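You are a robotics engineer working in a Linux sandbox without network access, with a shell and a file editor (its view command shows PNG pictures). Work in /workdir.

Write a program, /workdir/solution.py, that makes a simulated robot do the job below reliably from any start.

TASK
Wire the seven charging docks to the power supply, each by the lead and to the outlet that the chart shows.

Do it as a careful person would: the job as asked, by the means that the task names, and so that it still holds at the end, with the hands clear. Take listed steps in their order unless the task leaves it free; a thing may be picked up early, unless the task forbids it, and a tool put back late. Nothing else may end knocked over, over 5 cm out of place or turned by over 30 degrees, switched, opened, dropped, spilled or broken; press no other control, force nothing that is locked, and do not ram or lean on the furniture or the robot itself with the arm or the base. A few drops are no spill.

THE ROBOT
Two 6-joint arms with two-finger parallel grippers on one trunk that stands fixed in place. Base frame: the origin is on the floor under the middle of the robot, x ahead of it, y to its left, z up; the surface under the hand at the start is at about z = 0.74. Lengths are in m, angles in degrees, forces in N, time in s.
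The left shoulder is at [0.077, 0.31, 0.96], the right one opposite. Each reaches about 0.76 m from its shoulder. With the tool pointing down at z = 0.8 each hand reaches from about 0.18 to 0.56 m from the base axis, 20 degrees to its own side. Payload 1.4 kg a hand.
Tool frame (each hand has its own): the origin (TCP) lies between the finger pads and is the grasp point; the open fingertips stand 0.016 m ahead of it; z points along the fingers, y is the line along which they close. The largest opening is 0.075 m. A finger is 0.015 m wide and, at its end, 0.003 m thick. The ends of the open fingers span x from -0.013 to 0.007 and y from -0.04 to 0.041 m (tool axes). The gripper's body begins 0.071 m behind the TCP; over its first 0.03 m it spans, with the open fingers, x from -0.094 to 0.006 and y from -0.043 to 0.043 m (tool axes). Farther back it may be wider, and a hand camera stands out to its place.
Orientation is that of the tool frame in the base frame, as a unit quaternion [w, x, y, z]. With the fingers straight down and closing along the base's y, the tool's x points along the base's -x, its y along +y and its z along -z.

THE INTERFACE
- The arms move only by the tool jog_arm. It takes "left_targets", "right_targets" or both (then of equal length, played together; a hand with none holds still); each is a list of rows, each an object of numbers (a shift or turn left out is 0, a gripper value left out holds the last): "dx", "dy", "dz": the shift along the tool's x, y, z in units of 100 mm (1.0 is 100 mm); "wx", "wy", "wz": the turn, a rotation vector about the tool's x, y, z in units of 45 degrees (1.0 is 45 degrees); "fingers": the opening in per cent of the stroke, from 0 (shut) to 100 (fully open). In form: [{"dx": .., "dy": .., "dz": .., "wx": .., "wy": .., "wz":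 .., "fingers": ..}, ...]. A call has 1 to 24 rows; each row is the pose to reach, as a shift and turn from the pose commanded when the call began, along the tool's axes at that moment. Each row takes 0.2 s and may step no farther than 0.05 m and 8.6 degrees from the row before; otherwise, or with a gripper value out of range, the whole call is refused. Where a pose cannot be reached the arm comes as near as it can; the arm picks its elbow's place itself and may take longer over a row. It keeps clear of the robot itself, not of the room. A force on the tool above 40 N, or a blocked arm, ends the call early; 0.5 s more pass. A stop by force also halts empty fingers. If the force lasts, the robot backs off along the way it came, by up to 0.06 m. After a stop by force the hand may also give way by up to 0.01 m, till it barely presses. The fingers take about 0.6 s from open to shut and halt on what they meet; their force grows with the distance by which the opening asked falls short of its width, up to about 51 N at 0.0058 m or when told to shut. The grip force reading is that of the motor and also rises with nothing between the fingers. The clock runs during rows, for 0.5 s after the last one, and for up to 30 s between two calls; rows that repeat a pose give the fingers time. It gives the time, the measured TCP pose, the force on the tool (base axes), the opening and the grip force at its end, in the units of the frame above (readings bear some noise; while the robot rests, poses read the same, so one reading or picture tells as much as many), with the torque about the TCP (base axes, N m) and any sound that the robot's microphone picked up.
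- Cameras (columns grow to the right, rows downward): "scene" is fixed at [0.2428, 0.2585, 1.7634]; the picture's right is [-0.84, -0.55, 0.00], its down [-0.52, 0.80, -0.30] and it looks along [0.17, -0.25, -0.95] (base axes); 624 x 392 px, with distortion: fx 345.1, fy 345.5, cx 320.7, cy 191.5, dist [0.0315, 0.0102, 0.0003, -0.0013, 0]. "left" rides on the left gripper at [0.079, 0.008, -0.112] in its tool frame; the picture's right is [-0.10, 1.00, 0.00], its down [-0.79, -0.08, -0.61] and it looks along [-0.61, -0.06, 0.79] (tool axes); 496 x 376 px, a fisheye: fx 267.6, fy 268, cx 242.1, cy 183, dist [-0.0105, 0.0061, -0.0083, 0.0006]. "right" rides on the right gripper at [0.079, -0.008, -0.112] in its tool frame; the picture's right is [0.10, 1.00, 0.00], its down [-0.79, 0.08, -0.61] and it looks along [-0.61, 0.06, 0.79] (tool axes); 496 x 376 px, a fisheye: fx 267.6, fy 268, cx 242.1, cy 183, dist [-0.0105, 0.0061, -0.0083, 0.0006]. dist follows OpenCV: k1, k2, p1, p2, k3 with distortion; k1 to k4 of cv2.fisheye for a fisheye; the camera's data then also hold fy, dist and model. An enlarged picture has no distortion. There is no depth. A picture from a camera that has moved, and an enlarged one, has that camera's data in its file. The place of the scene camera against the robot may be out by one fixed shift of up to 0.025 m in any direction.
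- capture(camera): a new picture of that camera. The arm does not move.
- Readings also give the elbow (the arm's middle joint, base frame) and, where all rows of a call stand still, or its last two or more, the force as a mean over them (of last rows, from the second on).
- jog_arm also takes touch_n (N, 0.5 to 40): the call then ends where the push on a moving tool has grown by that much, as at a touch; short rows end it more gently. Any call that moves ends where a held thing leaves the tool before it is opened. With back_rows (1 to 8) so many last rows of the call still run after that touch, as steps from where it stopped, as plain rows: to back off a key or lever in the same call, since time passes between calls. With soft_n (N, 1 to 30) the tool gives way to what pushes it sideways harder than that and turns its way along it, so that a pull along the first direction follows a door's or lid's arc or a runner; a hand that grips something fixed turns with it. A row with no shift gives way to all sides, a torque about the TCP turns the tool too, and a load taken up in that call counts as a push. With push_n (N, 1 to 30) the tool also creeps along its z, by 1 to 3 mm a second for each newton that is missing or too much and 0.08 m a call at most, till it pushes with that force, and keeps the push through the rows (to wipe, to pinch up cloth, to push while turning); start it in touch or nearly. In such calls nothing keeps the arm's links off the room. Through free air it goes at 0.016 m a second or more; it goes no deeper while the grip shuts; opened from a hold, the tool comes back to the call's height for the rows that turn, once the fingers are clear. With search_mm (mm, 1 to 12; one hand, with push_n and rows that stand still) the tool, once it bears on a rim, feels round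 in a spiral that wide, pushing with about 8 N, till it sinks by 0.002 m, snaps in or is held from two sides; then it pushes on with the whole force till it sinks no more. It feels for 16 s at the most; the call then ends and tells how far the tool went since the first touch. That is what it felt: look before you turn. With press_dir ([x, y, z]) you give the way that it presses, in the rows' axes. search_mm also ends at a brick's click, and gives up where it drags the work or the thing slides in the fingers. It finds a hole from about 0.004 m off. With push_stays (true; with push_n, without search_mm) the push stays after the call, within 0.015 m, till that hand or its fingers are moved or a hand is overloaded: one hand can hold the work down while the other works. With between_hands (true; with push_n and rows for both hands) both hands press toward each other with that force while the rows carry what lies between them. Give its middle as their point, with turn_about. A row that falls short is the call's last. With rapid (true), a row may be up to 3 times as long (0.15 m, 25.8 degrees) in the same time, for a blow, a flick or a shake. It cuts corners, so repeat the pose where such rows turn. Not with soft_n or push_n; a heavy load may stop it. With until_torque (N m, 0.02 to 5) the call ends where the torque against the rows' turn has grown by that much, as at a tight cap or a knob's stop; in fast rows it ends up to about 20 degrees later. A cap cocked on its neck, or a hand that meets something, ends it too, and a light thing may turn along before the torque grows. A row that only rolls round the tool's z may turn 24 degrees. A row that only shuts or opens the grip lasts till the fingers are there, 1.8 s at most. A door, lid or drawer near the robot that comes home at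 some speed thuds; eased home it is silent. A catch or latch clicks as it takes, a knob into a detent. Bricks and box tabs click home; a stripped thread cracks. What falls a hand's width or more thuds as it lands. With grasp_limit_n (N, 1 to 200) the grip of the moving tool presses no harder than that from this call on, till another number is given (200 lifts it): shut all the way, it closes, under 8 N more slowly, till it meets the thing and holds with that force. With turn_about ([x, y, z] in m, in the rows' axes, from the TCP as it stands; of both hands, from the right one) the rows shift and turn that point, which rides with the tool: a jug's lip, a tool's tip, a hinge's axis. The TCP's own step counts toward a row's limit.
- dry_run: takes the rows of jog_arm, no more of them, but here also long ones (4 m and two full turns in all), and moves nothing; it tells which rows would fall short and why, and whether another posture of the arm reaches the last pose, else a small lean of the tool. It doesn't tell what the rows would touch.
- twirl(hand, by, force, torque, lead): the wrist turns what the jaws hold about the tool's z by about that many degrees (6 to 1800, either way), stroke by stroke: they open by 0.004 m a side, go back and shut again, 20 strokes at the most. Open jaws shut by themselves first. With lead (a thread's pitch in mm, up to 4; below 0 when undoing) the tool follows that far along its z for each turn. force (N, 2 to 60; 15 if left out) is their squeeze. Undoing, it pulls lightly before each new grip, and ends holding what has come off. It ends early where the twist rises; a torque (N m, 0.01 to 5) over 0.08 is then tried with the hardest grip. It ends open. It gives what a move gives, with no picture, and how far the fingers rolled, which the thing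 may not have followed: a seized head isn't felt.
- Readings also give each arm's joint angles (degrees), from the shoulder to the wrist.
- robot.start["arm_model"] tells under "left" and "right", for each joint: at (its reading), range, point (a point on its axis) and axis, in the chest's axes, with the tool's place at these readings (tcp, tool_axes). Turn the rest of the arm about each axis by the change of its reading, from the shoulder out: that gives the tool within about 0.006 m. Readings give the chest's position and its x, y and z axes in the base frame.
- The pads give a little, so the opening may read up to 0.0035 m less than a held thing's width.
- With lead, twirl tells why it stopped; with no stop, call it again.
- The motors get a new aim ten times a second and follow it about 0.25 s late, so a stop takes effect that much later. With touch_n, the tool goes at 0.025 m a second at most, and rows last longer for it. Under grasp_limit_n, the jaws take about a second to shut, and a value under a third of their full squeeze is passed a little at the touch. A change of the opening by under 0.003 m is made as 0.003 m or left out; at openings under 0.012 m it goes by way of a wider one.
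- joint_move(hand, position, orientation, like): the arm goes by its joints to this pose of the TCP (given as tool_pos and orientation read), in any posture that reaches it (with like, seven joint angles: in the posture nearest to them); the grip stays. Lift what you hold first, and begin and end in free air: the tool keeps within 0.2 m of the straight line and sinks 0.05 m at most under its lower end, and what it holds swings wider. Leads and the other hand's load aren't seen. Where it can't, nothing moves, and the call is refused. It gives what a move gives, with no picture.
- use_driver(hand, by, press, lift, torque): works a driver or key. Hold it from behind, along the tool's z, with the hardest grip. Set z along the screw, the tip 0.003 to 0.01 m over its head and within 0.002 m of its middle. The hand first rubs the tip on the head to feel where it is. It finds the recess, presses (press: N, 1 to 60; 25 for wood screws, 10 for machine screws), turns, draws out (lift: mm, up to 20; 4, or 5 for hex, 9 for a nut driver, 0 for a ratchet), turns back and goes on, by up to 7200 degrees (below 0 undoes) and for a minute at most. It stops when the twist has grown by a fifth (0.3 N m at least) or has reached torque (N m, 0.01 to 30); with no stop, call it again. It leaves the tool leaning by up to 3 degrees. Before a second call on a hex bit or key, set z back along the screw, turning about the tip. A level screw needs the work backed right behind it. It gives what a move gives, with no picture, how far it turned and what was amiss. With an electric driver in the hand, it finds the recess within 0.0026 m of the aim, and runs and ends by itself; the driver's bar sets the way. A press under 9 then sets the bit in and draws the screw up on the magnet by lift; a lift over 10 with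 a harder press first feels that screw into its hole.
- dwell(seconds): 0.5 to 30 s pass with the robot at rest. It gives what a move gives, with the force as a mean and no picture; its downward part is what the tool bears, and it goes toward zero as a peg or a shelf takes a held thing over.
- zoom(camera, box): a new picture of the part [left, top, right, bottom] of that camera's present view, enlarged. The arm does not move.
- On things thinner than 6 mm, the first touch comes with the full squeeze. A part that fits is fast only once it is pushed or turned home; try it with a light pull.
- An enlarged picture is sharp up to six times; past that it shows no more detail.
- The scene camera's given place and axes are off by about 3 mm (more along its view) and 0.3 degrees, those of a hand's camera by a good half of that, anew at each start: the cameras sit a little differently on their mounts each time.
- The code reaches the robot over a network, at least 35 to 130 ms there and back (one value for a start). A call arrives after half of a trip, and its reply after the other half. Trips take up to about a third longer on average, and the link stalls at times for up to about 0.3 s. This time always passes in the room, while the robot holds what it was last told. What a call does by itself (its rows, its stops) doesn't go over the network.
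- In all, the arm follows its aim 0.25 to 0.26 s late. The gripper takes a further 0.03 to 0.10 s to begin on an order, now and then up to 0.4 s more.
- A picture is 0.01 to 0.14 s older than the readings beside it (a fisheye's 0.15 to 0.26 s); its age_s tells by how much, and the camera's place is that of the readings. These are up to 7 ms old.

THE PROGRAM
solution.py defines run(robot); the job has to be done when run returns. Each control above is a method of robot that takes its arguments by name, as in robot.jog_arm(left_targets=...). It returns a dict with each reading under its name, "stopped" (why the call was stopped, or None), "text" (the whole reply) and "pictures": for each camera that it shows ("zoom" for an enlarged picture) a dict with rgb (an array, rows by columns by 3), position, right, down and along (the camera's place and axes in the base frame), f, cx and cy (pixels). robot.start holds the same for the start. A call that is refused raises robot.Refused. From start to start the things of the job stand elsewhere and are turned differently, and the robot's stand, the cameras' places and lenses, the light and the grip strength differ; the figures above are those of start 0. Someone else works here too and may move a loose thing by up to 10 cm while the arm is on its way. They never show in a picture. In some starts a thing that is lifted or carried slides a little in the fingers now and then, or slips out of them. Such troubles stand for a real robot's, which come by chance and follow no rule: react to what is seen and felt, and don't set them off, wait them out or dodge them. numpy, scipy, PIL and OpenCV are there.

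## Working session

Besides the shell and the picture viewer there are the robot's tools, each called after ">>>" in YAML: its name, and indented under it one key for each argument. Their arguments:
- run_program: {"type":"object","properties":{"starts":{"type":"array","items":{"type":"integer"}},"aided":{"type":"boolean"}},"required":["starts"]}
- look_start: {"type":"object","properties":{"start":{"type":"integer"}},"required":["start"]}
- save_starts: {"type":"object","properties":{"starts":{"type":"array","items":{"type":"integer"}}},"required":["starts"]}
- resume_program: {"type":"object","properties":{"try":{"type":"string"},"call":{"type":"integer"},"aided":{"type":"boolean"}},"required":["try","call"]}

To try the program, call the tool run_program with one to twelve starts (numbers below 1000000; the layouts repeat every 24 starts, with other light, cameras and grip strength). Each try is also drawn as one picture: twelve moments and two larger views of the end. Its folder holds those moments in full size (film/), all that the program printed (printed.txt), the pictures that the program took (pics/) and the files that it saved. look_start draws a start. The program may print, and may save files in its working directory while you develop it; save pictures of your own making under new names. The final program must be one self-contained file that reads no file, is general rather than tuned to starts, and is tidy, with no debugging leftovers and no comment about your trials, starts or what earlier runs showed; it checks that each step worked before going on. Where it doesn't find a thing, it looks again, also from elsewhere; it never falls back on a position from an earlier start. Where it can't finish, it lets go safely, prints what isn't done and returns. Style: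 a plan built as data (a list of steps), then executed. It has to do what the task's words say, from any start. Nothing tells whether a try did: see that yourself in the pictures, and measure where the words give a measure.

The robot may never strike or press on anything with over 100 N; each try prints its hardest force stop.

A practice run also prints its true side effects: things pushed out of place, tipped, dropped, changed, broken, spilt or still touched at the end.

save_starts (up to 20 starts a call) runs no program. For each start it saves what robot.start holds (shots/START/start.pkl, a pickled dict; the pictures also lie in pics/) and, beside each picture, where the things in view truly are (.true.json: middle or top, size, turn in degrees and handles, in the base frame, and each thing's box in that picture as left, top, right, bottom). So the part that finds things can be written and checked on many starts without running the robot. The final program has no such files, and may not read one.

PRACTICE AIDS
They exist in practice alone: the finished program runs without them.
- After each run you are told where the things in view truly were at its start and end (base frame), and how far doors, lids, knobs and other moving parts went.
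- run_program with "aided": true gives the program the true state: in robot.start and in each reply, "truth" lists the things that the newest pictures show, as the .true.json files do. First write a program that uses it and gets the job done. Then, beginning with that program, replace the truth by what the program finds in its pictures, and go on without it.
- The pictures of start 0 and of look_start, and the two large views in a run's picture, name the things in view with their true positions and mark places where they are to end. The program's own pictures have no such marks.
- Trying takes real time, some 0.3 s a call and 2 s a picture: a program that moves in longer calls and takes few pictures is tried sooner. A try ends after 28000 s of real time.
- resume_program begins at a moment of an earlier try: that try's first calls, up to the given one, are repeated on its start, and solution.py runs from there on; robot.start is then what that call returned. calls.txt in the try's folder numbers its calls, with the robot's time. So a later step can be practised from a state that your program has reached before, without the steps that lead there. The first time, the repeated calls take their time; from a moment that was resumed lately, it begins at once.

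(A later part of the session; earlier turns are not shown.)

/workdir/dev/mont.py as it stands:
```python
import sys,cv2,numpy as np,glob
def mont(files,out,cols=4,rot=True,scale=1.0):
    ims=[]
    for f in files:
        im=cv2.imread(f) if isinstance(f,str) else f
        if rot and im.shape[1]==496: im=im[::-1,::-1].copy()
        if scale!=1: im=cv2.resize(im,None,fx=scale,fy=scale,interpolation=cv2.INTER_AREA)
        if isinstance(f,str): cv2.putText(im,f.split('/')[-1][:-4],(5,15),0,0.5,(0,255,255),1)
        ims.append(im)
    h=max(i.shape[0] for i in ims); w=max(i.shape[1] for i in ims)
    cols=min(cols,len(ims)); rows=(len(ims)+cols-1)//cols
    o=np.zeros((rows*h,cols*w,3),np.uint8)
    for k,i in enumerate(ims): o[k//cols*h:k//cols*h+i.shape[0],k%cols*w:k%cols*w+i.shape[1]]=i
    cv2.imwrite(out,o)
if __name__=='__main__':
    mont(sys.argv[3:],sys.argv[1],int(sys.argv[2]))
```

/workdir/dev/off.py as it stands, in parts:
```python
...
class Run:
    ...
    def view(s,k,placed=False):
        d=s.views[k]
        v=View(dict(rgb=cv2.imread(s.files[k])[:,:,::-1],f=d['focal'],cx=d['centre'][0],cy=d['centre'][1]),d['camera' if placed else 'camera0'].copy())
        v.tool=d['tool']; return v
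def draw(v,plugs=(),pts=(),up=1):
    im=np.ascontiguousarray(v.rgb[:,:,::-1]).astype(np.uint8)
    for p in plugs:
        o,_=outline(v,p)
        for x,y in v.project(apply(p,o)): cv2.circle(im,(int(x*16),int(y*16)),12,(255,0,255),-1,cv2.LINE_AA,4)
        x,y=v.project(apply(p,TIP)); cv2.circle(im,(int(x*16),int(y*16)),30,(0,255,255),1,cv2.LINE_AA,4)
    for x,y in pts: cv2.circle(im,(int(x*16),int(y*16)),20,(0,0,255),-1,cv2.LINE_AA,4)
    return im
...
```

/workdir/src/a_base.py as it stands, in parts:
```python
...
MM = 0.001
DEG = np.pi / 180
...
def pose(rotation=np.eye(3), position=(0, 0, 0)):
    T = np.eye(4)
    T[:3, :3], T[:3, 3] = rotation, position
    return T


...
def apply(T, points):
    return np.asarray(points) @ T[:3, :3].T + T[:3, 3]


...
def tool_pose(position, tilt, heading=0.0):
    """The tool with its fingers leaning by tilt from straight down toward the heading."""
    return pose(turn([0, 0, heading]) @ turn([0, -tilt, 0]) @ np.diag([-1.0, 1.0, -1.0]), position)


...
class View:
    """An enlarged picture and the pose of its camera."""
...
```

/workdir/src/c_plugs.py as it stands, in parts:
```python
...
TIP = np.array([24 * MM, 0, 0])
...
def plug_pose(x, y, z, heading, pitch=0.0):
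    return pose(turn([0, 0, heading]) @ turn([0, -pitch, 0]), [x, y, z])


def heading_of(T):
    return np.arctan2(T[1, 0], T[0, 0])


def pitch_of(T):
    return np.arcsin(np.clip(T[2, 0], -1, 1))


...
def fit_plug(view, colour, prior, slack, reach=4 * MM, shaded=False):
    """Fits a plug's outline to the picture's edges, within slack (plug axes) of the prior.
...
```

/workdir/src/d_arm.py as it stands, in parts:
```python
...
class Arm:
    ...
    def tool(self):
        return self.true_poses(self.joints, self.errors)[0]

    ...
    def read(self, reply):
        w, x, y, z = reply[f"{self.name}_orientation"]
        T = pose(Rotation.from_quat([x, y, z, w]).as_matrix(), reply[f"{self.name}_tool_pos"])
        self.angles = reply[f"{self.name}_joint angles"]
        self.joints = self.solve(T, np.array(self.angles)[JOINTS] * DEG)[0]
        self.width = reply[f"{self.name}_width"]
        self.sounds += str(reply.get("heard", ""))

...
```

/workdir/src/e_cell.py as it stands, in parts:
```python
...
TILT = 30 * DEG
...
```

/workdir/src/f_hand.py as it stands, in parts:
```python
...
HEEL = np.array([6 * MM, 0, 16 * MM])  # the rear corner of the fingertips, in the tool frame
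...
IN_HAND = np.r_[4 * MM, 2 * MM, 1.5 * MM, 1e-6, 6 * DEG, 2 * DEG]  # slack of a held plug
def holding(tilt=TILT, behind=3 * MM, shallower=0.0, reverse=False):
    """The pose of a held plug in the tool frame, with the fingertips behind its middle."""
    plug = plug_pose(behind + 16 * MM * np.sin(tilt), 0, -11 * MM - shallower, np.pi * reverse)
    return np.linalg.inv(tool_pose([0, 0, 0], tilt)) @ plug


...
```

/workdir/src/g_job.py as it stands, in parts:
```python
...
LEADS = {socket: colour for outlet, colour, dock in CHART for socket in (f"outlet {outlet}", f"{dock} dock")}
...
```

View /workdir/v/a.png

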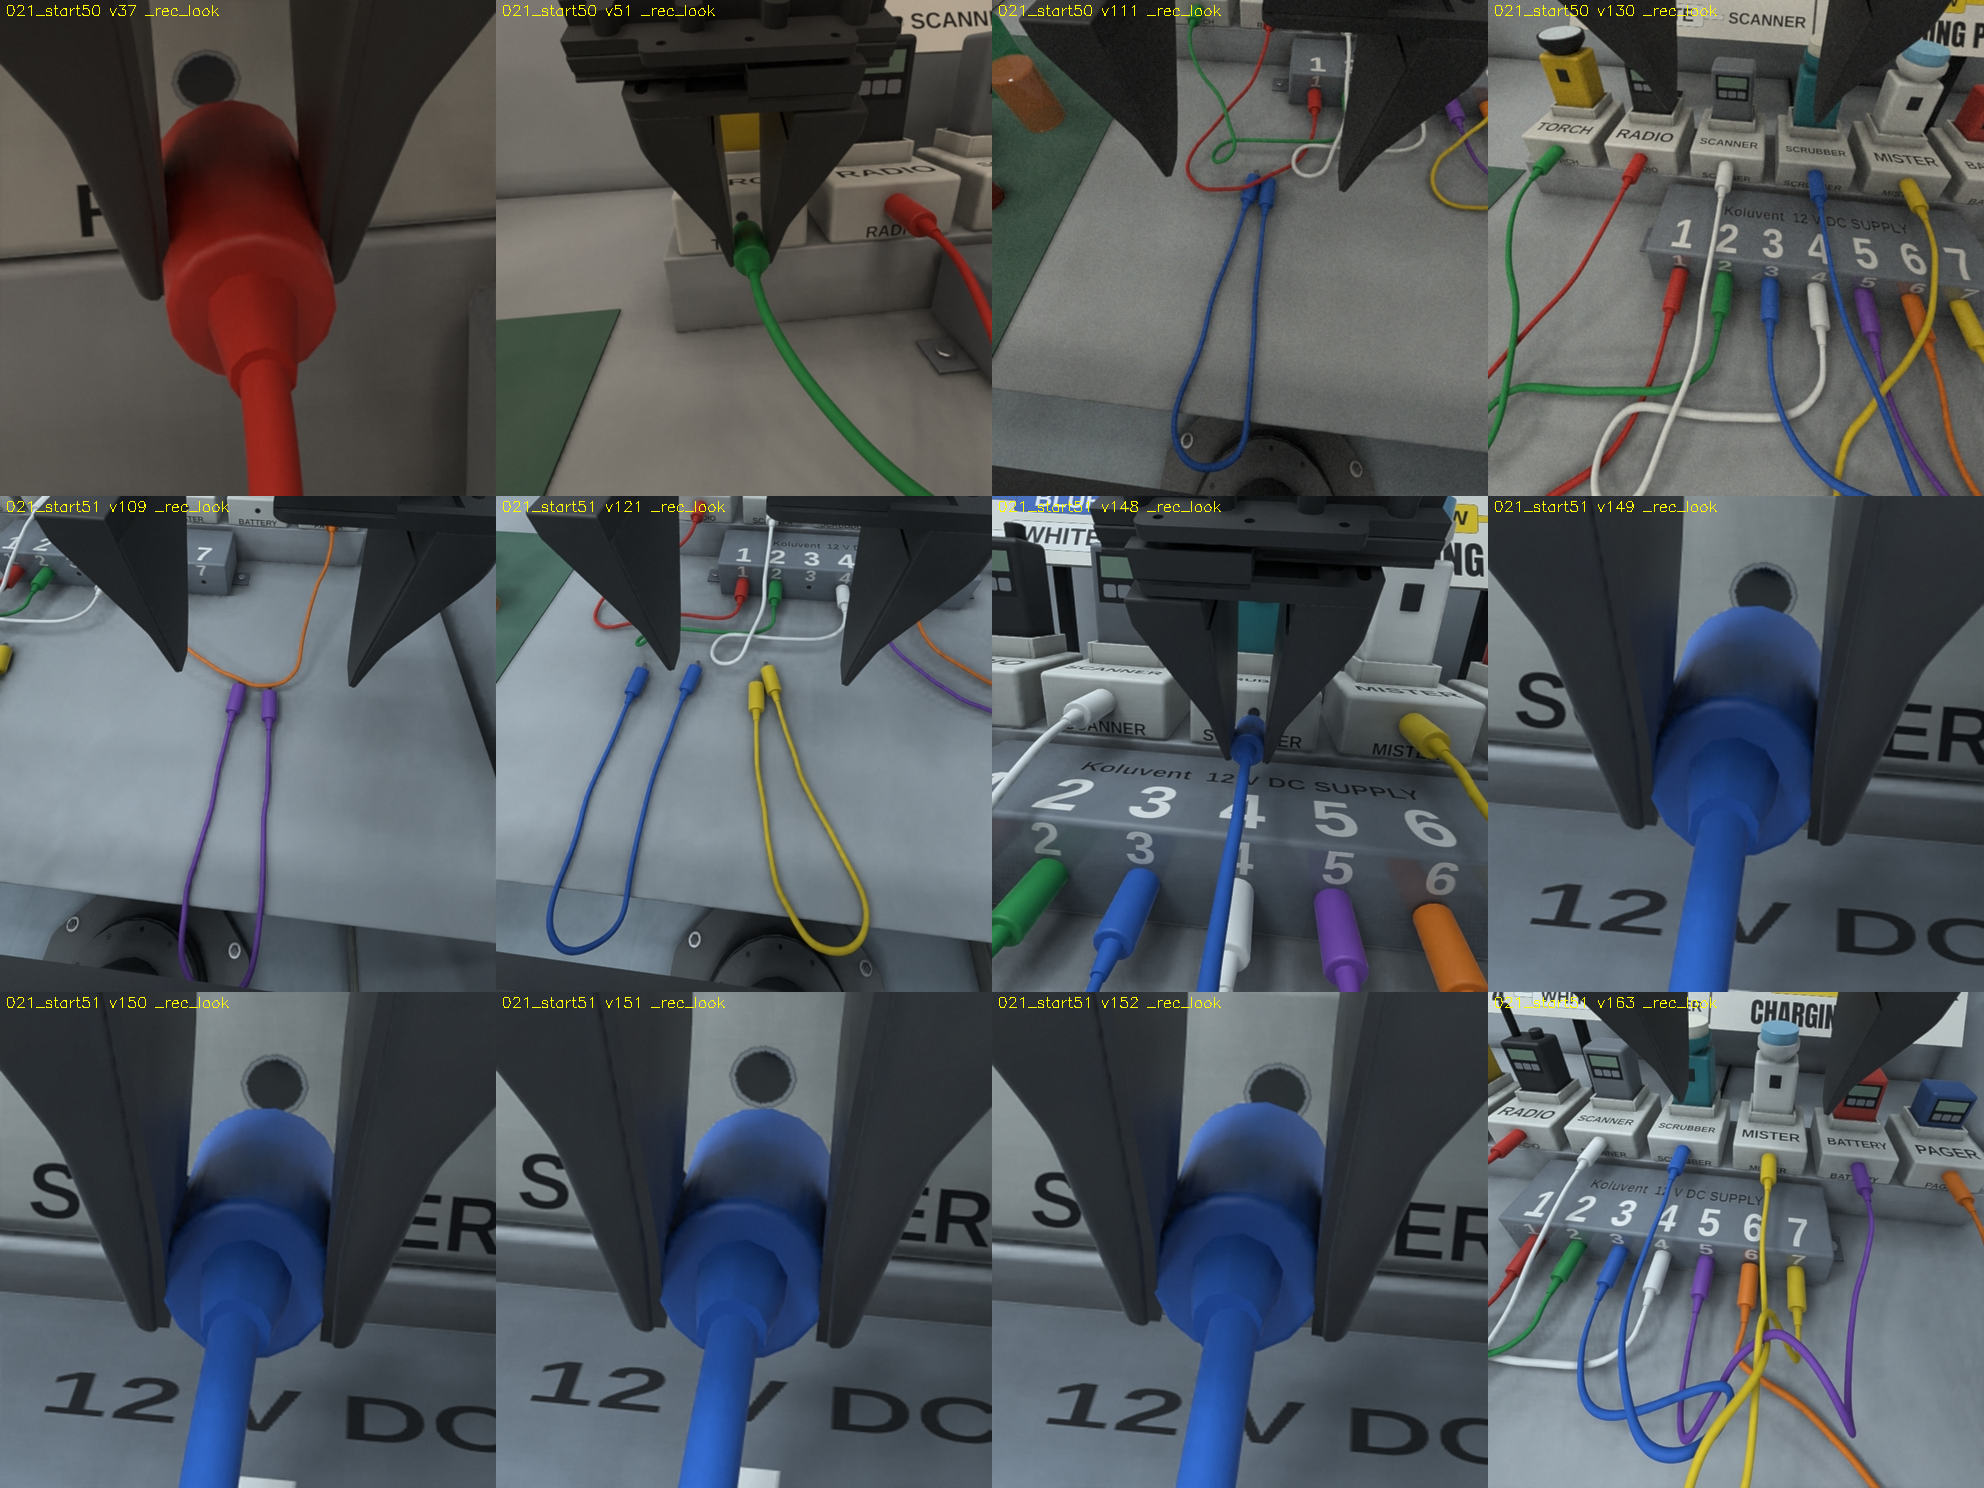

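```bash
cd /workdir; cat dev/off.py | head -40; cat dev/ins.py; cat > dev/t50.py <<'P'
import glob,re,numpy as np
rows=[]
num=lambda s:[float(x) for x in re.findall(r'-?\d+\.?\d*',s)]
for d in sorted(glob.glob('/workdir/runs/019*')+glob.glob('/workdir/runs/02*')):
    for seg in open(d+'/printed.txt').read().split('=====')[1:]:
        L=seg.split('\n'); head=L[0].strip()
        if 'connect' not in head: continue
        exp=None
        for i,l in enumerate(L):
            if '] held' in l and 'grip' in L[i-1]: exp=num(l.split('expected')[1])[:3]; first=num(l.split('heel')[1])[:3]
            if '] choice' in l: hand=l.split()[4]
            if '] socket' in l and exp:
                fit=num(L[i-1].split('heel')[1])[:3]
                rest=[]
                for m in L[i+1:]:
                    if '] socket' in m or '] held' in m: break
                    rest.append(m)
                poke=[num(m.split('poke')[1]) for m in rest if 'poke' in m]
                ps=[num(m.split(')')[1])[:3] for m in rest if ' push (' in m]
                ok=any('snap' in m for m in rest)
                if poke and ps: rows.append((d[-11:],head[9:-2],hand,exp[0],exp[2],fit[0],fit[2],poke[0][0],ps[0][0],ps[0][2],ok))
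                exp=None
R=np.array([r[3:] for r in rows],float)
print(len(R),'ok',R[:,-1].mean())
dx=R[:,0]-R[:,2]
print('fit further than expected: mean,sd',dx.mean(),dx.std())
for lo,hi in ((-9,-3),(-3,-1.5),(-1.5,0),(0,1.5),(1.5,3),(3,5),(5,12)):
    m=(dx>lo)&(dx<=hi); print(lo,hi,m.sum(),'poke %.1f push4 %.1f+-%.1f z %.1f ok %.2f'%(R[m,4].mean(),R[m,5].mean(),R[m,5].std(),R[m,6].mean(),R[m,-1].mean()))
for lo,hi in ((-17,-13),(-13,-11),(-11,-9),(-9,-7),(-7,-5),(-5,0)):
    m=(R[:,2]>lo)&(R[:,2]<=hi); print('heel',lo,hi,m.sum(),'poke %.1f push4 %.1f+-%.1f z %.1f ok %.2f'%(R[m,4].mean(),R[m,5].mean(),R[m,5].std(),R[m,6].mean(),R[m,-1].mean()))
A=np.c_[np.ones(len(R)),R[:,:4]]
c=np.linalg.lstsq(A,R[:,5],rcond=None)[0]; print('push4 ~ 1,expx,expz,fitx,fitz',c.round(2),(A@c-R[:,5]).std(),R[:,5].std())
for r in rows:
    if not r[-1]: print(r)
P
python3 dev/t50.py
```

```text
"""offline helpers: load the src modules and recorded views"""
import glob,pickle,sys,os
import numpy as np,cv2
np.set_printoptions(suppress=True,precision=2,linewidth=190)
for f in sorted(glob.glob('/workdir/src/[a-z]_*.py')): exec(compile(open(f).read(),f,'exec'))
sys.path.insert(0,'/workdir/dev')
from mont import mont
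SC=np.r_[[1000]*3,[57.3]*3]
class Run:
    def __init__(s,name):
        s.dir=(glob.glob(f'/workdir/runs/{name}')+glob.glob(f'/workdir/runs/{name}_*'))[0]
        s.log=pickle.load(open(s.dir+'/log.pkl','rb'))
        s.files=sorted(glob.glob(s.dir+'/pics/*zoom.png'),key=lambda f:int(os.path.basename(f).split('_')[0]))
        s.views=s.log['views']; s.calls=s.log['calls']
        z=np.cumsum([c[0]=='zoom' for c in s.calls]); s.files=[s.files[z[d['n']-1]-1] for d in s.views]
    def view(s,k,placed=False):
        d=s.views[k]
        v=View(dict(rgb=cv2.imread(s.files[k])[:,:,::-1],f=d['focal'],cx=d['centre'][0],cy=d['centre'][1]),d['camera' if placed else 'camera0'].copy())
        v.tool=d['tool']; return v
def draw(v,plugs=(),pts=(),up=1):
    im=np.ascontiguousarray(v.rgb[:,:,::-1]).astype(np.uint8)
    for p in plugs:
        o,_=outline(v,p)
        for x,y in v.project(apply(p,o)): cv2.circle(im,(int(x*16),int(y*16)),12,(255,0,255),-1,cv2.LINE_AA,4)
        x,y=v.project(apply(p,TIP)); cv2.circle(im,(int(x*16),int(y*16)),30,(0,255,255),1,cv2.LINE_AA,4)
    for x,y in pts: cv2.circle(im,(int(x*16),int(y*16)),20,(0,0,255),-1,cv2.LINE_AA,4)
    return im
import json
def station_origin(start):
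    t=json.load(open(glob.glob(f'/workdir/shots/{start%24}/pics/*scene*.true.json')[0]))['things']
    return t
def truth_of(r,k,y0):
    rep=r.calls[r.views[k]['n']-1][2]; T=rep.get('truth',[]); T=T.get('things',[]) if isinstance(T,dict) else T
    return [(t['name'].split()[0],np.array(t['centre'])-[0.4955,y0,0.7645],t.get('yaw'),t.get('tilt')) for t in T if t['name'].endswith(' plug')]
import sys,re,glob,numpy as np
rows=[]
num=r'-?\d+\.?\d*(?:e-?\d+)?'
for d in sorted(sum([glob.glob('/workdir/runs/%s_*'%a) for a in sys.argv[1:]],[])):
    L=open(d+'/printed.txt').read().split('\n'); cur=None; step=None; want=None; first=None; held=None; arm=None
    for l in L:
        m=re.match(r"\[c(\d+) v(-?\d+)\] +(.*)",l)
        if not m: continue
        t=m.group(3); f=lambda s:[float(x) for x in re.findall(num,s)]
        if t.startswith('====='): step=t.split("'")[1] if "'" in t else ''; cur=None
        elif t.startswith('choice'): want=f(t.split('hold')[1]); first=None; arm=t.split()[2]; n=0
        elif t.startswith('held'):
            held=f(t); 
            if first is None: first=held
        elif t.startswith('socket'):
            n+=1
            cur=dict(run=d.split('/')[-1],v=int(m.group(2)),step=step,want=want,first=first,held=held,n=n,arm=arm,push=[],ok=False,poke=None,elbow=f(t.split('elbow')[1])[0]); rows.append(cur)
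        elif cur and t.startswith('poke'): cur['poke']=f(t)
        elif cur and t.startswith('push'):
            cur['push'].append(f(t.split('[')[1].split(']')[0])); 
            if 'snap' in t: cur['ok']=True
if __name__=='__main__':
    R=[r for r in rows if r['n']==1]
    print(len(R),'first attempts', sum(r['ok'] for r in R))
    hx=np.array([r['held'][6] for r in R]); hz=np.array([r['held'][8] for r in R]); ok=np.array([r['ok'] for r in R])
    zz=np.array([max([p[2] for p in r['push'][:3]] or [0]) for r in R])
    creep=np.array([r['held'][0]-r['first'][0] for r in R])
    for lo,hi in ((-20,-15),(-15,-13.5),(-13.5,-12),(-12,-10),(-10,-8),(-8,-6),(-6,0)):
        k=(hx>=lo)&(hx<hi); print('heel x',lo,hi,k.sum(),'ok',ok[k].sum(),'maxz %.1f'%zz[k].mean(),'creep %.1f'%creep[k].mean(), 'hz %.1f'%hz[k].mean())
    for lo,hi in ((-12,-6),(-6,-4.5),(-4.5,-3),(-3,-1.5),(-1.5,1)):
        k=(hz>=lo)&(hz<hi); print('heel z',lo,hi,k.sum(),'ok',ok[k].sum(),'maxz %.1f'%zz[k].mean(),'creep %.1f'%creep[k].mean())
    import collections
    g=collections.defaultdict(list)
    for r in R: g[tuple(np.round(r['want'][:5]))].append(r)
    for w,rs in sorted(g.items()):
        print(w,len(rs),'ok',sum(r['ok'] for r in rs),'first dx %.1f+-%.1f dz %.1f+-%.1f'%(np.mean([r['first'][0]-w[0] for r in rs]),np.std([r['first'][0]-w[0] for r in rs]),np.mean([r['first'][2]-w[2] for r in rs]),np.std([r['first'][2]-w[2] for r in rs])))
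    for r in R:
        if not r['ok']: print(r['run'],r['v'],r['step'],r['arm'],'want',r['want'][0],r['want'][2],r['want'][4],'heel',r['held'][6],r['held'][8],'elb',r['elbow'],'poke',r['poke'],r['push'])
348 ok 0.9454022988505747
fit further than expected: mean,sd 1.0716954022988507 1.989307552743956
-9 -3 4 poke 5.0 push4 6.6+-1.0 z 1.0 ok 0.75
-3 -1.5 18 poke 4.6 push4 6.4+-0.6 z 0.9 ok 1.00
-1.5 0 83 poke 4.1 push4 6.1+-0.8 z 0.8 ok 0.94
0 1.5 118 poke 4.7 push4 6.7+-0.9 z 0.9 ok 0.96
1.5 3 69 poke 5.0 push4 7.1+-0.8 z 0.5 ok 0.97
3 5 42 poke 5.5 push4 7.6+-1.2 z 1.2 ok 0.88
5 12 14 poke 6.2 push4 8.1+-1.0 z 1.3 ok 0.93
heel -17 -13 36 poke 6.6 push4 8.4+-1.0 z 1.4 ok 0.83
heel -13 -11 52 poke 5.3 push4 7.4+-0.8 z 0.6 ok 0.94
heel -11 -9 98 poke 4.7 push4 6.8+-0.7 z 0.8 ok 0.98
heel -9 -7 98 poke 4.3 push4 6.3+-0.7 z 0.8 ok 0.97
heel -7 -5 51 poke 4.1 push4 6.1+-0.8 z 0.9 ok 0.92
heel -5 0 13 poke 3.9 push4 5.8+-0.8 z 0.9 ok 0.92
push4 ~ 1,expx,expz,fitx,fitz [ 4.55  0.03 -0.07 -0.26  0.06] 0.8166446054622009 1.0597890527860123
('019_start36', "'outlet 2'", 'left', -9.3, -5.55, -11.55, -4.18, 6.9, 8.24, 2.4, False)
('019_start36', "'torch dock'", 'left', -8.79, -5.73, -12.09, -4.52, 7.99, 9.15, 6.08, False)
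('019_start39', "'radio dock'", 'left', -13.52, -4.17, -14.82, -2.5, 8.27, 9.42, 1.26, False)
('019_start39', "'outlet 4'", 'right', -9.97, -6.93, -15.06, -3.58, 7.3, 7.61, 4.41, False)
('019_start39', "'outlet 6'", 'right', -8.66, -4.93, -9.33, -4.27, 5.03, 5.61, 2.77, False)
('019_start43', "'torch dock'", 'left', -7.89, -5.27, -12.39, -3.74, 4.41, 6.63, 1.79, False)
('019_start44', "'radio dock'", 'left', -6.68, -5.31, -8.53, -5.81, 4.68, 6.22, -2.01, False)
('019_start47', "'outlet 1'", 'left', -12.08, -7.08, -15.9, -3.87, 8.13, 9.16, 3.27, False)
('019_start47', "'scanner dock'", 'left', -10.2, -6.25, -14.41, -3.36, 5.21, 8.83, 1.37, False)
('019_start47', "'scanner dock'", 'left', -12.98, -4.86, -13.03, -3.03, 7.07, 9.58, 6.62, False)
('020_start60', "'scrubber dock'", 'right', -10.61, -5.48, -10.99, -5.01, 5.25, 8.12, 6.87, False)
('020_start63', "'outlet 6'", 'right', -6.85, -4.26, -3.13, -4.53, 3.32, 5.98, 0.89, False)
('020_start67', "'scanner dock'", 'right', -7.71, -8.71, -7.32, -6.76, 3.34, 4.74, -2.72, False)
('021_start50', "'outlet 2'", 'right', -7.55, -6.41, -8.9, -5.7, 4.79, 6.47, -2.1, False)
('021_start51', "'scrubber dock'", 'right', -10.13, -5.39, -13.34, -5.0, 7.17, 9.6, 5.51, False)
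('021_start53', "'outlet 3'", 'left', -7.25, 0.02, -6.44, -1.22, 2.8, 5.05, 1.85, False)
('021_start53', "'outlet 3'", 'left', -6.8, -5.21, -5.97, -6.48, 3.08, 4.78, 1.93, False)
('021_start54', "'outlet 2'", 'right', -8.13, -5.78, -6.77, -6.09, 4.07, 5.45, -1.47, False)
('021_start58', "'outlet 1'", 'left', -5.68, -5.1, -5.14, -6.1, 3.6, 5.06, -1.68, False)
```

```bash
cd /workdir; cat > dev/t51.py <<'P'
import glob,re,numpy as np
rows=[]
num=lambda s:[float(x) for x in re.findall(r'-?\d+\.?\d*',s)]
for d in sorted(glob.glob('/workdir/runs/019*')+glob.glob('/workdir/runs/02*')):
    for seg in open(d+'/printed.txt').read().split('=====')[1:]:
        L=seg.split('\n'); head=L[0].strip()
        if 'connect' not in head: continue
        exp=None
        for i,l in enumerate(L):
            if '] held' in l and 'grip' in L[i-1]: exp=num(l.split('expected')[1])[:3]; first=num(l.split('heel')[1])[:3]
            if '] choice' in l: hand=l.split()[4]; want=num(l.split('hold')[1])
            if '] socket' in l and exp:
                fit=num(L[i-1].split('heel')[1])[:3]; held=num(L[i-1].split('held')[1])
                rest=[]
                for m in L[i+1:]:
                    if '] socket' in m or '] held' in m: break
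                    rest.append(m)
                ps=[(num(m.split(')')[1])[:3],'snap' in m,'blocked' in rest[k-1],m.split('(')[1][:5]) for k,m in enumerate(rest) if ' push (' in m]
                p11=[p[0][0] for p in ps if p[3]=='8, 11' and not p[2]]
                sn=[p[0][0] for p in ps if p[1] and p[2] and p[3]=='11, 1']
                if any(p[1] for p in ps):
                    rows.append((d[-11:],hand,head[9:-2],exp[0],exp[2],fit[0],fit[2],held[4]-want[4],want[0],p11[0] if p11 else np.nan,sn[0] if sn else np.nan))
                exp=None
R=np.array([r[3:] for r in rows],float)
for t in (-2,-1):
    m=np.isfinite(R[:,t]); A=np.c_[np.ones(len(R)),R[:,:6]][m]
    c=np.linalg.lstsq(A,R[m,t],rcond=None)[0]; print(m.sum(),'~ 1,expx,expz,fitx,fitz,dpitch,wantx',c.round(2),(A@c-R[m,t]).std(),R[m,t].std(),R[m,t].mean())
import collections
g=collections.defaultdict(list)
for r in rows: g[r[0],r[1]].append((r[5]-r[3],r[-2],r[5]))
for k,v in g.items(): v=np.array(v); print(k,len(v),'fit-exp %.1f+-%.1f'%(v[:,0].mean(),v[:,0].std()),'p11 %.1f'%np.nanmean(v[:,1]),'heel %.1f'%v[:,2].mean())
g=collections.defaultdict(list)
from itertools import product
COL={'outlet 1':'red','radio':'red','outlet 2':'green','torch':'green','outlet 3':'blue','scrubber':'blue','outlet 4':'white','scanner':'white','outlet 5':'purple','battery':'purple','outlet 6':'orange','pager':'orange','outlet 7':'yellow','mister':'yellow'}
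for r in rows: g[COL[r[2].strip("'").replace(' dock','')]].append((r[5]-r[3],r[-2],r[5]))
for k,v in g.items(): v=np.array(v); print(k,len(v),'fit-exp %.1f+-%.1f'%(v[:,0].mean(),v[:,0].std()),'p11 %.1f'%np.nanmean(v[:,1]),'heel %.1f'%v[:,2].mean())
P
python3 dev/t51.py
cat > dev/t52.py <<'P'
exec(open('/workdir/dev/off.py').read())
def show(p): return "(%.1f %.1f %.1f h%.1f p%.1f)" % (*(p[:3, 3] * 1000), heading_of(p) / DEG, pitch_of(p) / DEG)
ims=[]
for name,k,col,want in (('021_start51',150,'blue',(36,3)),('021_start51',160,'blue',(36,3)),('019_start47',25,'red',(30,4)),('019_start47',66,'white',(30,4))):
    r=Run(name); v=r.view(k); hold=holding(want[0]*DEG,want[1]*MM)
    for slack in (IN_HAND, IN_HAND*[5,1,5,1,1,1]):
        p,a=fit_plug(v,col,v.tool@hold,slack,shaded=col=='white'); print(name,k,show(tool_pose([0,0,0],TILT)@np.linalg.inv(v.tool)@p),a)
        ims.append(draw(v,[p])[::-1,::-1].copy())
mont(ims,'/workdir/v/a.png',4,rot=False)
P
python3 dev/t52.py
```

```text
316 ~ 1,expx,expz,fitx,fitz,dpitch,wantx [ 9.37  0.05 -0.07 -0.22  0.08  0.15 -0.01] 1.013840450350644 1.2239333521498328 11.218101265822785
128 ~ 1,expx,expz,fitx,fitz,dpitch,wantx [15.35 -0.02  0.04 -0.28  0.06  0.06 -0.21] 0.7004646255201271 0.967160966795786 15.192265625
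('019_start36', 'left') 4 fit-exp -2.5+-0.7 p11 13.0 heel -12.6
('019_start36', 'right') 8 fit-exp -1.1+-0.8 p11 11.5 heel -10.4
('019_start39', 'left') 6 fit-exp -0.8+-1.0 p11 11.7 heel -9.2
('019_start39', 'right') 7 fit-exp -1.4+-1.8 p11 11.6 heel -9.1
('019_start41', 'left') 7 fit-exp -0.4+-1.8 p11 11.5 heel -9.5
('019_start41', 'right') 8 fit-exp -0.9+-2.4 p11 10.5 heel -9.1
('019_start43', 'left') 2 fit-exp -0.8+-0.8 p11 12.0 heel -11.1
('019_start43', 'right') 12 fit-exp -0.7+-1.8 p11 10.5 heel -9.6
('019_start44', 'right') 12 fit-exp -1.7+-1.2 p11 11.2 heel -10.8
('019_start44', 'left') 1 fit-exp 0.4+-0.0 p11 8.8 heel -8.0
('019_start47', 'left') 7 fit-exp -1.1+-0.8 p11 12.3 heel -11.0
('019_start47', 'right') 8 fit-exp -0.8+-2.1 p11 10.9 heel -9.8
('020_start60', 'left') 6 fit-exp -1.2+-1.3 p11 11.6 heel -10.4
('020_start60', 'right') 7 fit-exp -0.8+-1.4 p11 11.1 heel -8.7
('020_start63', 'left') 5 fit-exp 0.3+-1.7 p11 11.3 heel -8.1
('020_start63', 'right') 9 fit-exp -0.8+-1.4 p11 11.2 heel -9.5
('020_start65', 'left') 5 fit-exp -1.9+-3.5 p11 11.3 heel -9.0
('020_start65', 'right') 9 fit-exp -1.4+-1.8 p11 12.0 heel -9.5
('020_start67', 'left') 4 fit-exp -0.6+-1.7 p11 10.4 heel -8.7
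('020_start67', 'right') 9 fit-exp -1.6+-2.2 p11 11.3 heel -10.1
('020_start68', 'right') 12 fit-exp -0.7+-1.0 p11 10.1 heel -8.0
('020_start68', 'left') 2 fit-exp -2.3+-0.6 p11 11.6 heel -11.1
('020_start71', 'left') 6 fit-exp -1.0+-1.2 p11 11.0 heel -8.6
('020_start71', 'right') 9 fit-exp -0.8+-2.2 p11 11.7 heel -9.4
('021_start48', 'left') 6 fit-exp -2.4+-1.9 p11 11.9 heel -10.1
('021_start48', 'right') 8 fit-exp -0.4+-1.9 p11 11.5 heel -9.3
('021_start49', 'right') 12 fit-exp -0.6+-1.3 p11 10.7 heel -8.0
('021_start49', 'left') 2 fit-exp 0.9+-2.0 p11 11.8 heel -8.9
('021_start50', 'left') 3 fit-exp 0.8+-0.9 p11 10.0 heel -6.0
('021_start50', 'right') 10 fit-exp -1.3+-1.3 p11 10.5 heel -8.6
('021_start51', 'left') 6 fit-exp -0.8+-1.7 p11 11.3 heel -8.8
('021_start51', 'right') 8 fit-exp -2.1+-3.3 p11 11.7 heel -9.3
('021_start52', 'left') 6 fit-exp -1.3+-1.9 p11 11.2 heel -9.8
('021_start52', 'right') 8 fit-exp -0.8+-1.6 p11 11.3 heel -8.3
('021_start53', 'left') 6 fit-exp -1.2+-1.8 p11 10.7 heel -9.0
('021_start53', 'right') 7 fit-exp -1.6+-2.6 p11 12.6 heel -9.7
('021_start54', 'left') 3 fit-exp -0.9+-2.3 p11 10.7 heel -8.1
('021_start54', 'right') 10 fit-exp -1.5+-1.8 p11 11.2 heel -9.8
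('021_start55', 'left') 7 fit-exp -0.9+-2.1 p11 11.5 heel -9.7
('021_start55', 'right') 7 fit-exp -1.8+-1.4 p11 11.7 heel -9.1
('021_start56', 'left') 4 fit-exp -0.1+-1.2 p11 11.1 heel -7.9
('021_start56', 'right') 10 fit-exp -2.4+-2.5 p11 11.6 heel -10.2
('021_start57', 'right') 12 fit-exp -0.8+-2.1 p11 10.8 heel -7.7
('021_start57', 'left') 2 fit-exp -1.8+-1.4 p11 10.8 heel -10.2
('021_start58', 'left') 2 fit-exp 0.0+-1.3 p11 10.5 heel -8.8
('021_start58', 'right') 11 fit-exp -1.6+-2.3 p11 11.4 heel -10.4
('021_start91', 'left') 3 fit-exp -0.3+-1.9 p11 10.4 heel -8.5
('021_start91', 'right') 11 fit-exp 0.3+-2.2 p11 10.5 heel -8.3
red 47 fit-exp -0.4+-1.6 p11 11.0 heel -8.9
white 47 fit-exp -3.1+-2.1 p11 12.0 heel -10.9
orange 48 fit-exp -1.1+-1.4 p11 11.2 heel -9.5
purple 48 fit-exp -0.6+-1.6 p11 10.9 heel -8.4
yellow 49 fit-exp -0.6+-1.7 p11 10.6 heel -8.9
blue 46 fit-exp -0.8+-2.3 p11 11.7 heel -9.2
green 44 fit-exp -0.8+-1.7 p11 11.2 heel -9.5
021_start51 150 (15.5 -2.1 -12.1 h0.0 p-3.7) 0.6954887218045114
021_start51 150 (19.3 -1.9 -14.1 h-0.2 p-1.5) 0.7962962962962963
021_start51 160 (9.7 -2.2 -12.0 h0.1 p-6.1) 0.7407407407407407
021_start51 160 (9.0 -2.2 -11.7 h0.1 p-6.5) 0.7222222222222222
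019_start47 25 (17.1 0.9 -11.1 h-0.2 p3.8) 0.7407407407407407
019_start47 25 (20.8 0.6 -12.9 h-0.1 p6.4) 0.8888888888888888
019_start47 66 (15.5 0.9 -11.7 h-0.2 p3.3) 0.6111111111111112
019_start47 66 (25.1 0.1 -16.7 h-0.1 p9.7) 0.8703703703703703
```

View /workdir/v/a.png

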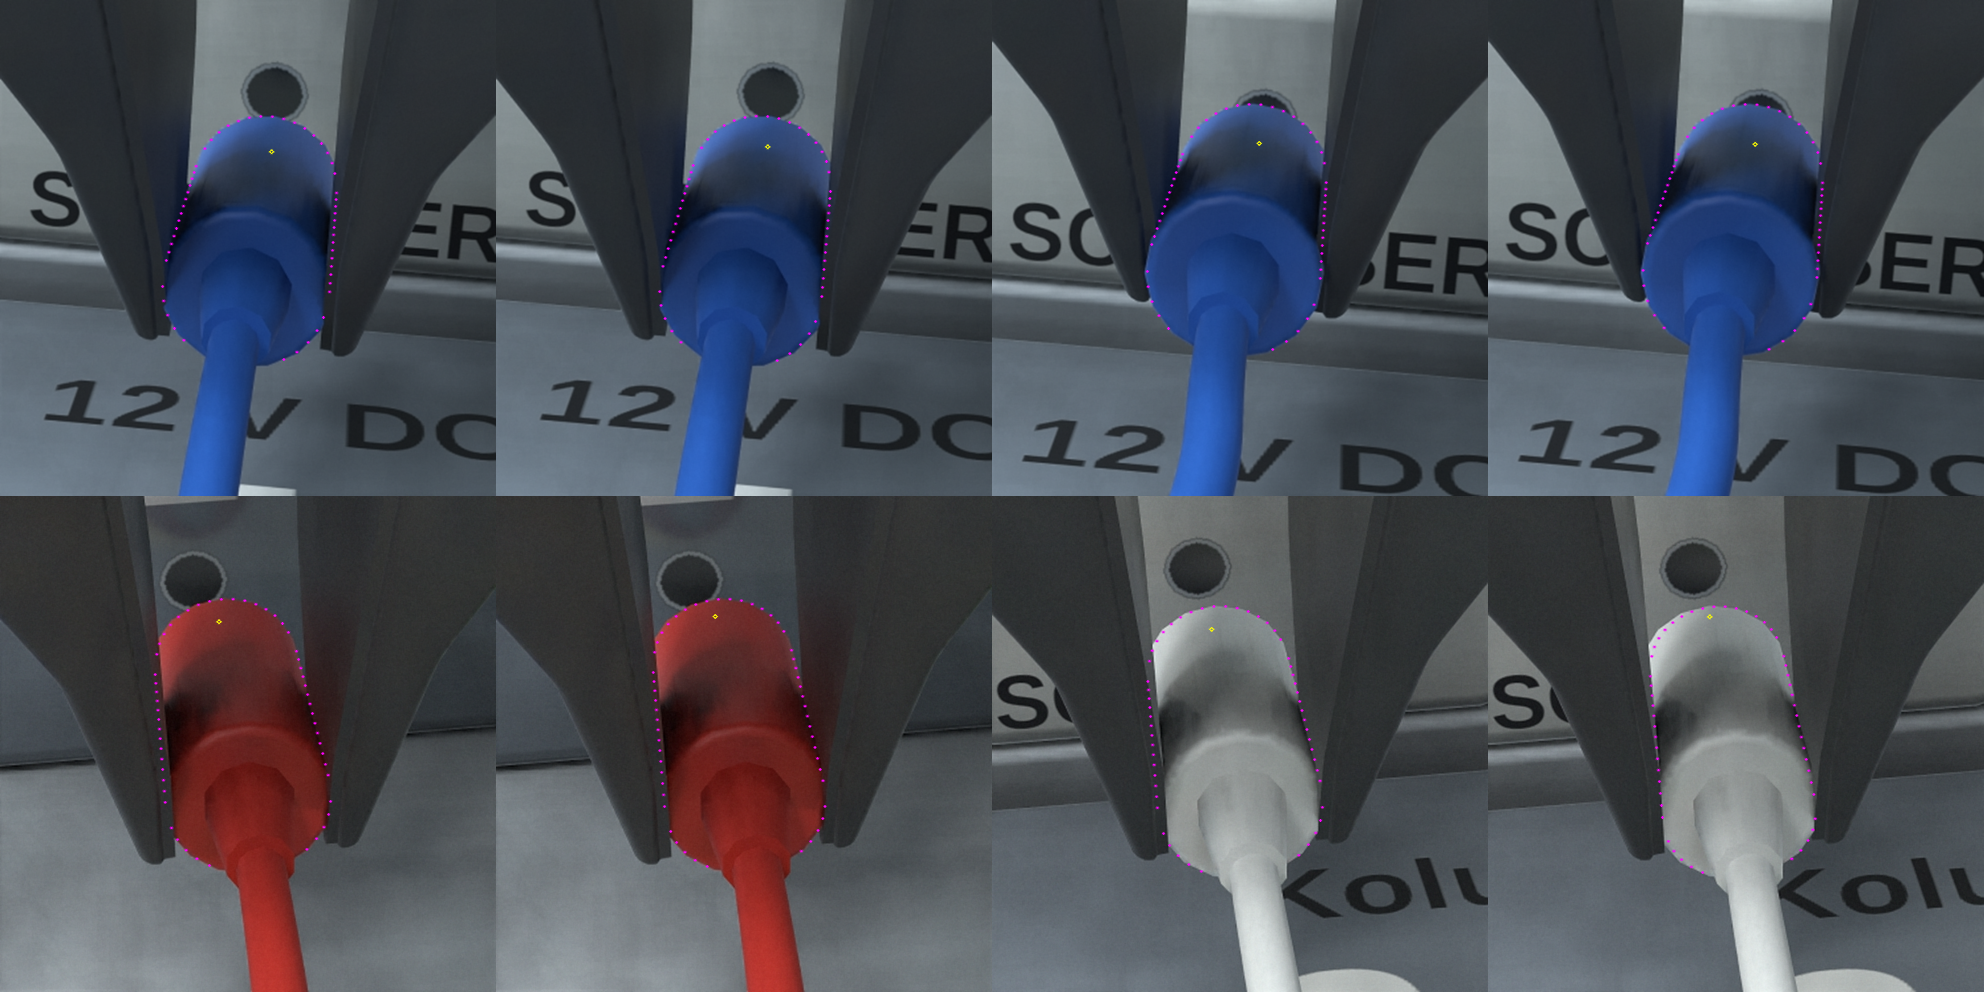

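```bash
cd /workdir; cat > dev/t53.py <<'P'
exec(open('/workdir/dev/off.py').read())
import re
num=lambda s:[float(x) for x in re.findall(r'-?\d+\.?\d*',s)]
cases=[]
for d in sorted(glob.glob('/workdir/runs/019*')+glob.glob('/workdir/runs/02*')):
    for seg in open(d+'/printed.txt').read().split('=====')[1:]:
        L=seg.split('\n'); head=L[0].strip()
        if 'connect' not in head: continue
        exp=None; sock=head.split("'")[1]
        for i,l in enumerate(L):
            if '] held' in l and 'grip' in L[i-1]: exp=num(l.split('expected')[1])[:3]; v1=int(re.search(r'v(\d+)',l).group(1))
            if '] choice' in l: want=num(l.split('hold')[1])
            if '] socket' in l and exp:
                held=num(L[i-1].split('held')[1]); v2=int(re.search(r'v(\d+)',l).group(1))
                rest=[]
                for m in L[i+1:]:
                    if '] socket' in m or '] held' in m: break
                    rest.append(m)
                ps=[(num(m.split(')')[1])[:3],'snap' in m,'blocked' in rest[k-1],m.split('(')[1][:5]) for k,m in enumerate(rest) if ' push (' in m]
                ok=any(p[1] for p in ps)
                p11=[p[0][0] for p in ps if p[3]=='8, 11' and not p[2]]
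                sn=[p[0][0] for p in ps if p[1] and p[2] and p[3]=='11, 1']
                T0=np.linalg.inv(tool_pose([0,0,0],TILT))
                mk=lambda h:T0@plug_pose(h[0]*MM,h[1]*MM,h[2]*MM,h[3]*DEG,h[4]*DEG)
                W=mk(want); E=W@pose(position=(apply(np.linalg.inv(W),HEEL)-np.array(exp)*MM)*[1,0,1])
                cases.append(dict(run=d.split('/')[-1],v1=v1,v2=v2,col=LEADS[sock],W=W,E=E,H=mk(held),ok=ok,p11=p11[0] if p11 else np.nan,sn=sn[0] if sn else np.nan,z4=ps[0][0][2] if ps else np.nan))
                exp=None
runs={}
for c in cases:
    if c['run'] not in runs: runs={c['run']:Run(c['run'])}
    r=runs[c['run']]
    for k in ('v1','v2'):
        v=r.view(c[k]); d=r.views[c[k]]
        c[k+'d']=dict(file=r.files[c[k]],focal=d['focal'],centre=d['centre'],camera=d['camera0'],tool=d['tool'],width=d['width'])
pickle.dump(cases,open('/workdir/dev/holds.pkl','wb')); print(len(cases))
P
python3 dev/t53.py
cat > dev/t54.py <<'P'
exec(open('/workdir/dev/off.py').read())
cases=pickle.load(open('/workdir/dev/holds.pkl','rb'))
def mk(d):
    return View(dict(rgb=cv2.imread(d['file'])[:,:,::-1],f=d['focal'],cx=d['centre'][0],cy=d['centre'][1]),d['camera'].copy())
_outline=outline; LIM=[None]
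def outline(view,plug):
    p,n=_outline(view,plug)
    if LIM[0] is None: return p,n
    k=LIM[0](p); return p[k],n[k]
V={'old':(None,IN_HAND),'nosides':(lambda p:np.abs(p[:,1])<6.4*MM,IN_HAND),
   'nosides3':(lambda p:np.abs(p[:,1])<6.4*MM,IN_HAND*[.6,1,1,1,1,1]),
   'nosidesP':(lambda p:np.abs(p[:,1])<6.4*MM,IN_HAND*[.6,1,1,1,.5,1]),
   'front':(lambda p:(np.abs(p[:,1])<6.4*MM)|(p[:,0]>7*MM),IN_HAND*[.6,1,1,1,1,1])}
for c in cases:
    v=mk(c['v2d']); T=c['v2d']['tool']; c['fits']={}
    for name,(lim,slack) in V.items():
        LIM[0]=lim
        p,a=fit_plug(v,c['col'],T@c['E'],slack,shaded=c['col']=='white'); c['fits'][name]=(np.linalg.inv(T)@p,a)
pickle.dump(cases,open('/workdir/dev/holds2.pkl','wb'))
P
time python3 dev/t54.py
cat > dev/t55.py <<'P'
exec(open('/workdir/dev/off.py').read())
cases=pickle.load(open('/workdir/dev/holds2.pkl','rb'))
for name in ['used','expected','want']+list(cases[0]['fits']):
    D=[];A=[]
    for c in cases:
        h,a={'used':(c['H'],1),'expected':(c['E'],1),'want':(c['W'],1)}.get(name) or c['fits'][name]
        rel=np.linalg.inv(c['H'])@h; D.append(np.r_[(apply(rel,TIP)-TIP)*1000,heading_of(rel)/DEG,pitch_of(rel)/DEG]); A.append(a)
    D=np.array(D); sn=np.array([c['sn'] for c in cases]); p11=np.array([c['p11'] for c in cases]); ok=np.array([c['ok'] for c in cases]); z4=np.array([c['z4'] for c in cases])
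    print('%-9s'%name,'home sd %.2f p11 sd %.2f'%(np.nanstd(sn+D[:,0]),np.nanstd((p11+D[:,0])[ok])),'mean',D.mean(0),'sd',D.std(0),'agree %.2f min %.2f'%(np.mean(A),np.min(A)),'| failed dz',D[~ok,2].round(1))
print(z4[~ok])
P
python3 dev/t55.py
```

```text
349
used      home sd 0.97 p11 sd 1.22 mean [ 0. -0.  0. -0.  0.] sd [0. 0. 0. 0. 0.] agree 1.00 min 1.00 | failed dz [ 0. -0. -0. -0. -0.  0. -0.  0. -0.  0. -0.  0.  0. -0.  0.  0. -0. -0. -0.  0.]
expected  home sd 1.56 p11 sd 1.78 mean [-0.9  -0.28 -1.07 -0.06 -2.23] sd [1.95 1.26 0.89 0.65 1.39] agree 1.00 min 1.00 | failed dz [-0.3 -0.9  0.1 -0.5  0.4 -1.1  0.1 -1.   0.2  0.3  1.2 -0.8 -1.2  0.5 -0.5 -1.4 -0.9 -2.5 -1.1 -1.8]
want      home sd 1.68 p11 sd 2.02 mean [-0.56 -0.29 -0.63 -0.06 -2.23] sd [2.41 1.26 1.21 0.65 1.39] agree 1.00 min 1.00 | failed dz [-0.  -0.8  0.6  1.3 -0.6 -0.2  0.6 -0.8 -0.8 -0.   2.2 -0.7  0.4 -2.4 -1.1 -1.2  1.5 -1.9 -1.  -1.1]
old       home sd 0.86 p11 sd 1.14 mean [-0.14 -0.02  0.04 -0.03 -0.12] sd [0.63 0.16 0.2  0.29 0.44] agree 0.70 min 0.50 | failed dz [ 0.3  0.3  1.5  0.1  0.4  0.1  0.5 -0.1  0.5  0.4  0.2  0.  -0.1  0.2  0.1  0.1 -0.2 -0.2 -0.1 -0.2]
nosides   home sd 1.18 p11 sd 1.41 mean [-0.29 -0.03  0.07 -0.05 -0.26] sd [1.43 0.27 0.47 0.42 0.99] agree 0.99 min 0.20 | failed dz [ 0.5  0.6  1.7  0.4  1.4  0.1  0.8 -0.1  1.2  1.2  0.6  0.1 -0.4  0.6  0.2  0.2 -0.6 -0.6 -0.3 -0.4]
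nosides3  home sd 1.17 p11 sd 1.41 mean [-0.5  -0.04  0.13 -0.05 -0.37] sd [1.51 0.26 0.51 0.42 1.06] agree 0.99 min 0.26 | failed dz [ 0.5  0.7  1.9  0.4  1.4  0.1  1.   0.1  1.1  1.2  0.3  0.1 -0.7  0.3  0.2  0.4 -0.6 -0.5 -0.3 -0.4]
nosidesP  home sd 1.15 p11 sd 1.39 mean [-0.77 -0.04  0.18 -0.04 -0.66] sd [1.48 0.24 0.51 0.4  1.08] agree 0.99 min 0.51 | failed dz [ 0.5  0.8  1.8  0.4  1.4  0.2  1.   0.1  1.2  1.2  0.3  0.1 -0.6  0.4  0.3  0.5 -0.6 -0.4 -0.3 -0.3]
front     home sd 1.17 p11 sd 1.38 mean [-0.42 -0.03  0.1  -0.03 -0.33] sd [1.46 0.18 0.51 0.42 1.03] agree 0.87 min 0.41 | failed dz [ 0.5  0.6  1.9  0.3  1.4  0.1  0.9  0.1  1.   1.1  0.4  0.1 -0.7  0.2  0.2  0.4 -0.6 -0.5 -0.3 -0.4]
[ 2.4   6.08   nan  1.26  4.41  2.77  1.79 -2.01  3.27  1.37  6.62  6.87  0.89 -2.72 -2.1   5.51  1.85  1.93 -1.47 -1.68]
real	2m13.902s
user	2m12.092s
sys	0m2.243s
```

```bash
cd /workdir; python3 - <<'P'
s=open('dev/t54.py').read()
a=s.index("V={"); b=s.index("for c in cases:")
s=s[:a]+'''TOOL=[None]; PL=[None]
def outline(view,plug):
    p,n=_outline(view,plug)
    if LIM[0] is None: return p,n
    k=LIM[0](p,apply(np.linalg.inv(TOOL[0])@plug,p)); return p[k],n[k]
V={'old':(None,IN_HAND),'old3':(None,IN_HAND*[.6,1,.8,1,1,1]),
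   'occl':(lambda p,t:(np.abs(p[:,1])<6.6*MM)|(p[:,0]>7*MM)|(t[:,0]>7*MM),IN_HAND),
   'occl3':(lambda p,t:(np.abs(p[:,1])<6.6*MM)|(p[:,0]>3*MM)|(t[:,0]>6*MM),IN_HAND*[.7,1,1,1,1,1])}
'''+s[b:].replace("c['fits']={}","c['fits']={}; TOOL[0]=T")
open('dev/t54.py','w').write(s)
P
python3 dev/t54.py; python3 dev/t55.py
```

```text
used      home sd 0.97 p11 sd 1.22 mean [ 0. -0.  0. -0.  0.] sd [0. 0. 0. 0. 0.] agree 1.00 min 1.00 | failed dz [ 0. -0. -0. -0. -0.  0. -0.  0. -0.  0. -0.  0.  0. -0.  0.  0. -0. -0. -0.  0.]
expected  home sd 1.56 p11 sd 1.78 mean [-0.9  -0.28 -1.07 -0.06 -2.23] sd [1.95 1.26 0.89 0.65 1.39] agree 1.00 min 1.00 | failed dz [-0.3 -0.9  0.1 -0.5  0.4 -1.1  0.1 -1.   0.2  0.3  1.2 -0.8 -1.2  0.5 -0.5 -1.4 -0.9 -2.5 -1.1 -1.8]
want      home sd 1.68 p11 sd 2.02 mean [-0.56 -0.29 -0.63 -0.06 -2.23] sd [2.41 1.26 1.21 0.65 1.39] agree 1.00 min 1.00 | failed dz [-0.  -0.8  0.6  1.3 -0.6 -0.2  0.6 -0.8 -0.8 -0.   2.2 -0.7  0.4 -2.4 -1.1 -1.2  1.5 -1.9 -1.  -1.1]
old       home sd 0.86 p11 sd 1.14 mean [-0.14 -0.02  0.04 -0.03 -0.12] sd [0.63 0.16 0.2  0.29 0.44] agree 0.70 min 0.50 | failed dz [ 0.3  0.3  1.5  0.1  0.4  0.1  0.5 -0.1  0.5  0.4  0.2  0.  -0.1  0.2  0.1  0.1 -0.2 -0.2 -0.1 -0.2]
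old3      home sd 0.99 p11 sd 1.20 mean [-0.29 -0.02  0.07 -0.03 -0.17] sd [1.02 0.18 0.37 0.3  0.74] agree 0.69 min 0.35 | failed dz [ 0.4  0.5  1.7  0.2  0.7  0.1  0.7  0.   0.8  0.8  0.3  0.  -0.3  0.2  0.1  0.2 -0.3 -0.4 -0.2 -0.2]
occl      home sd 1.02 p11 sd 1.25 mean [-0.47 -0.03  0.14 -0.03 -0.35] sd [1.17 0.21 0.35 0.36 0.83] agree 0.88 min 0.50 | failed dz [ 0.5  0.6  1.7  0.4  1.2  0.3  0.8  0.   1.   1.   0.7  0.2 -0.   0.4  0.3  0.3 -0.3 -0.4 -0.1 -0.2]
occl3     home sd 0.99 p11 sd 1.19 mean [-0.61 -0.03  0.17 -0.03 -0.42] sd [1.17 0.21 0.36 0.32 0.87] agree 0.82 min 0.28 | failed dz [ 0.5  0.7  1.6  0.4  1.   0.2  0.9  0.1  1.   1.   0.5  0.2 -0.2  0.3  0.2  0.4 -0.3 -0.3 -0.1 -0.2]
[ 2.4   6.08   nan  1.26  4.41  2.77  1.79 -2.01  3.27  1.37  6.62  6.87  0.89 -2.72 -2.1   5.51  1.85  1.93 -1.47 -1.68]
```

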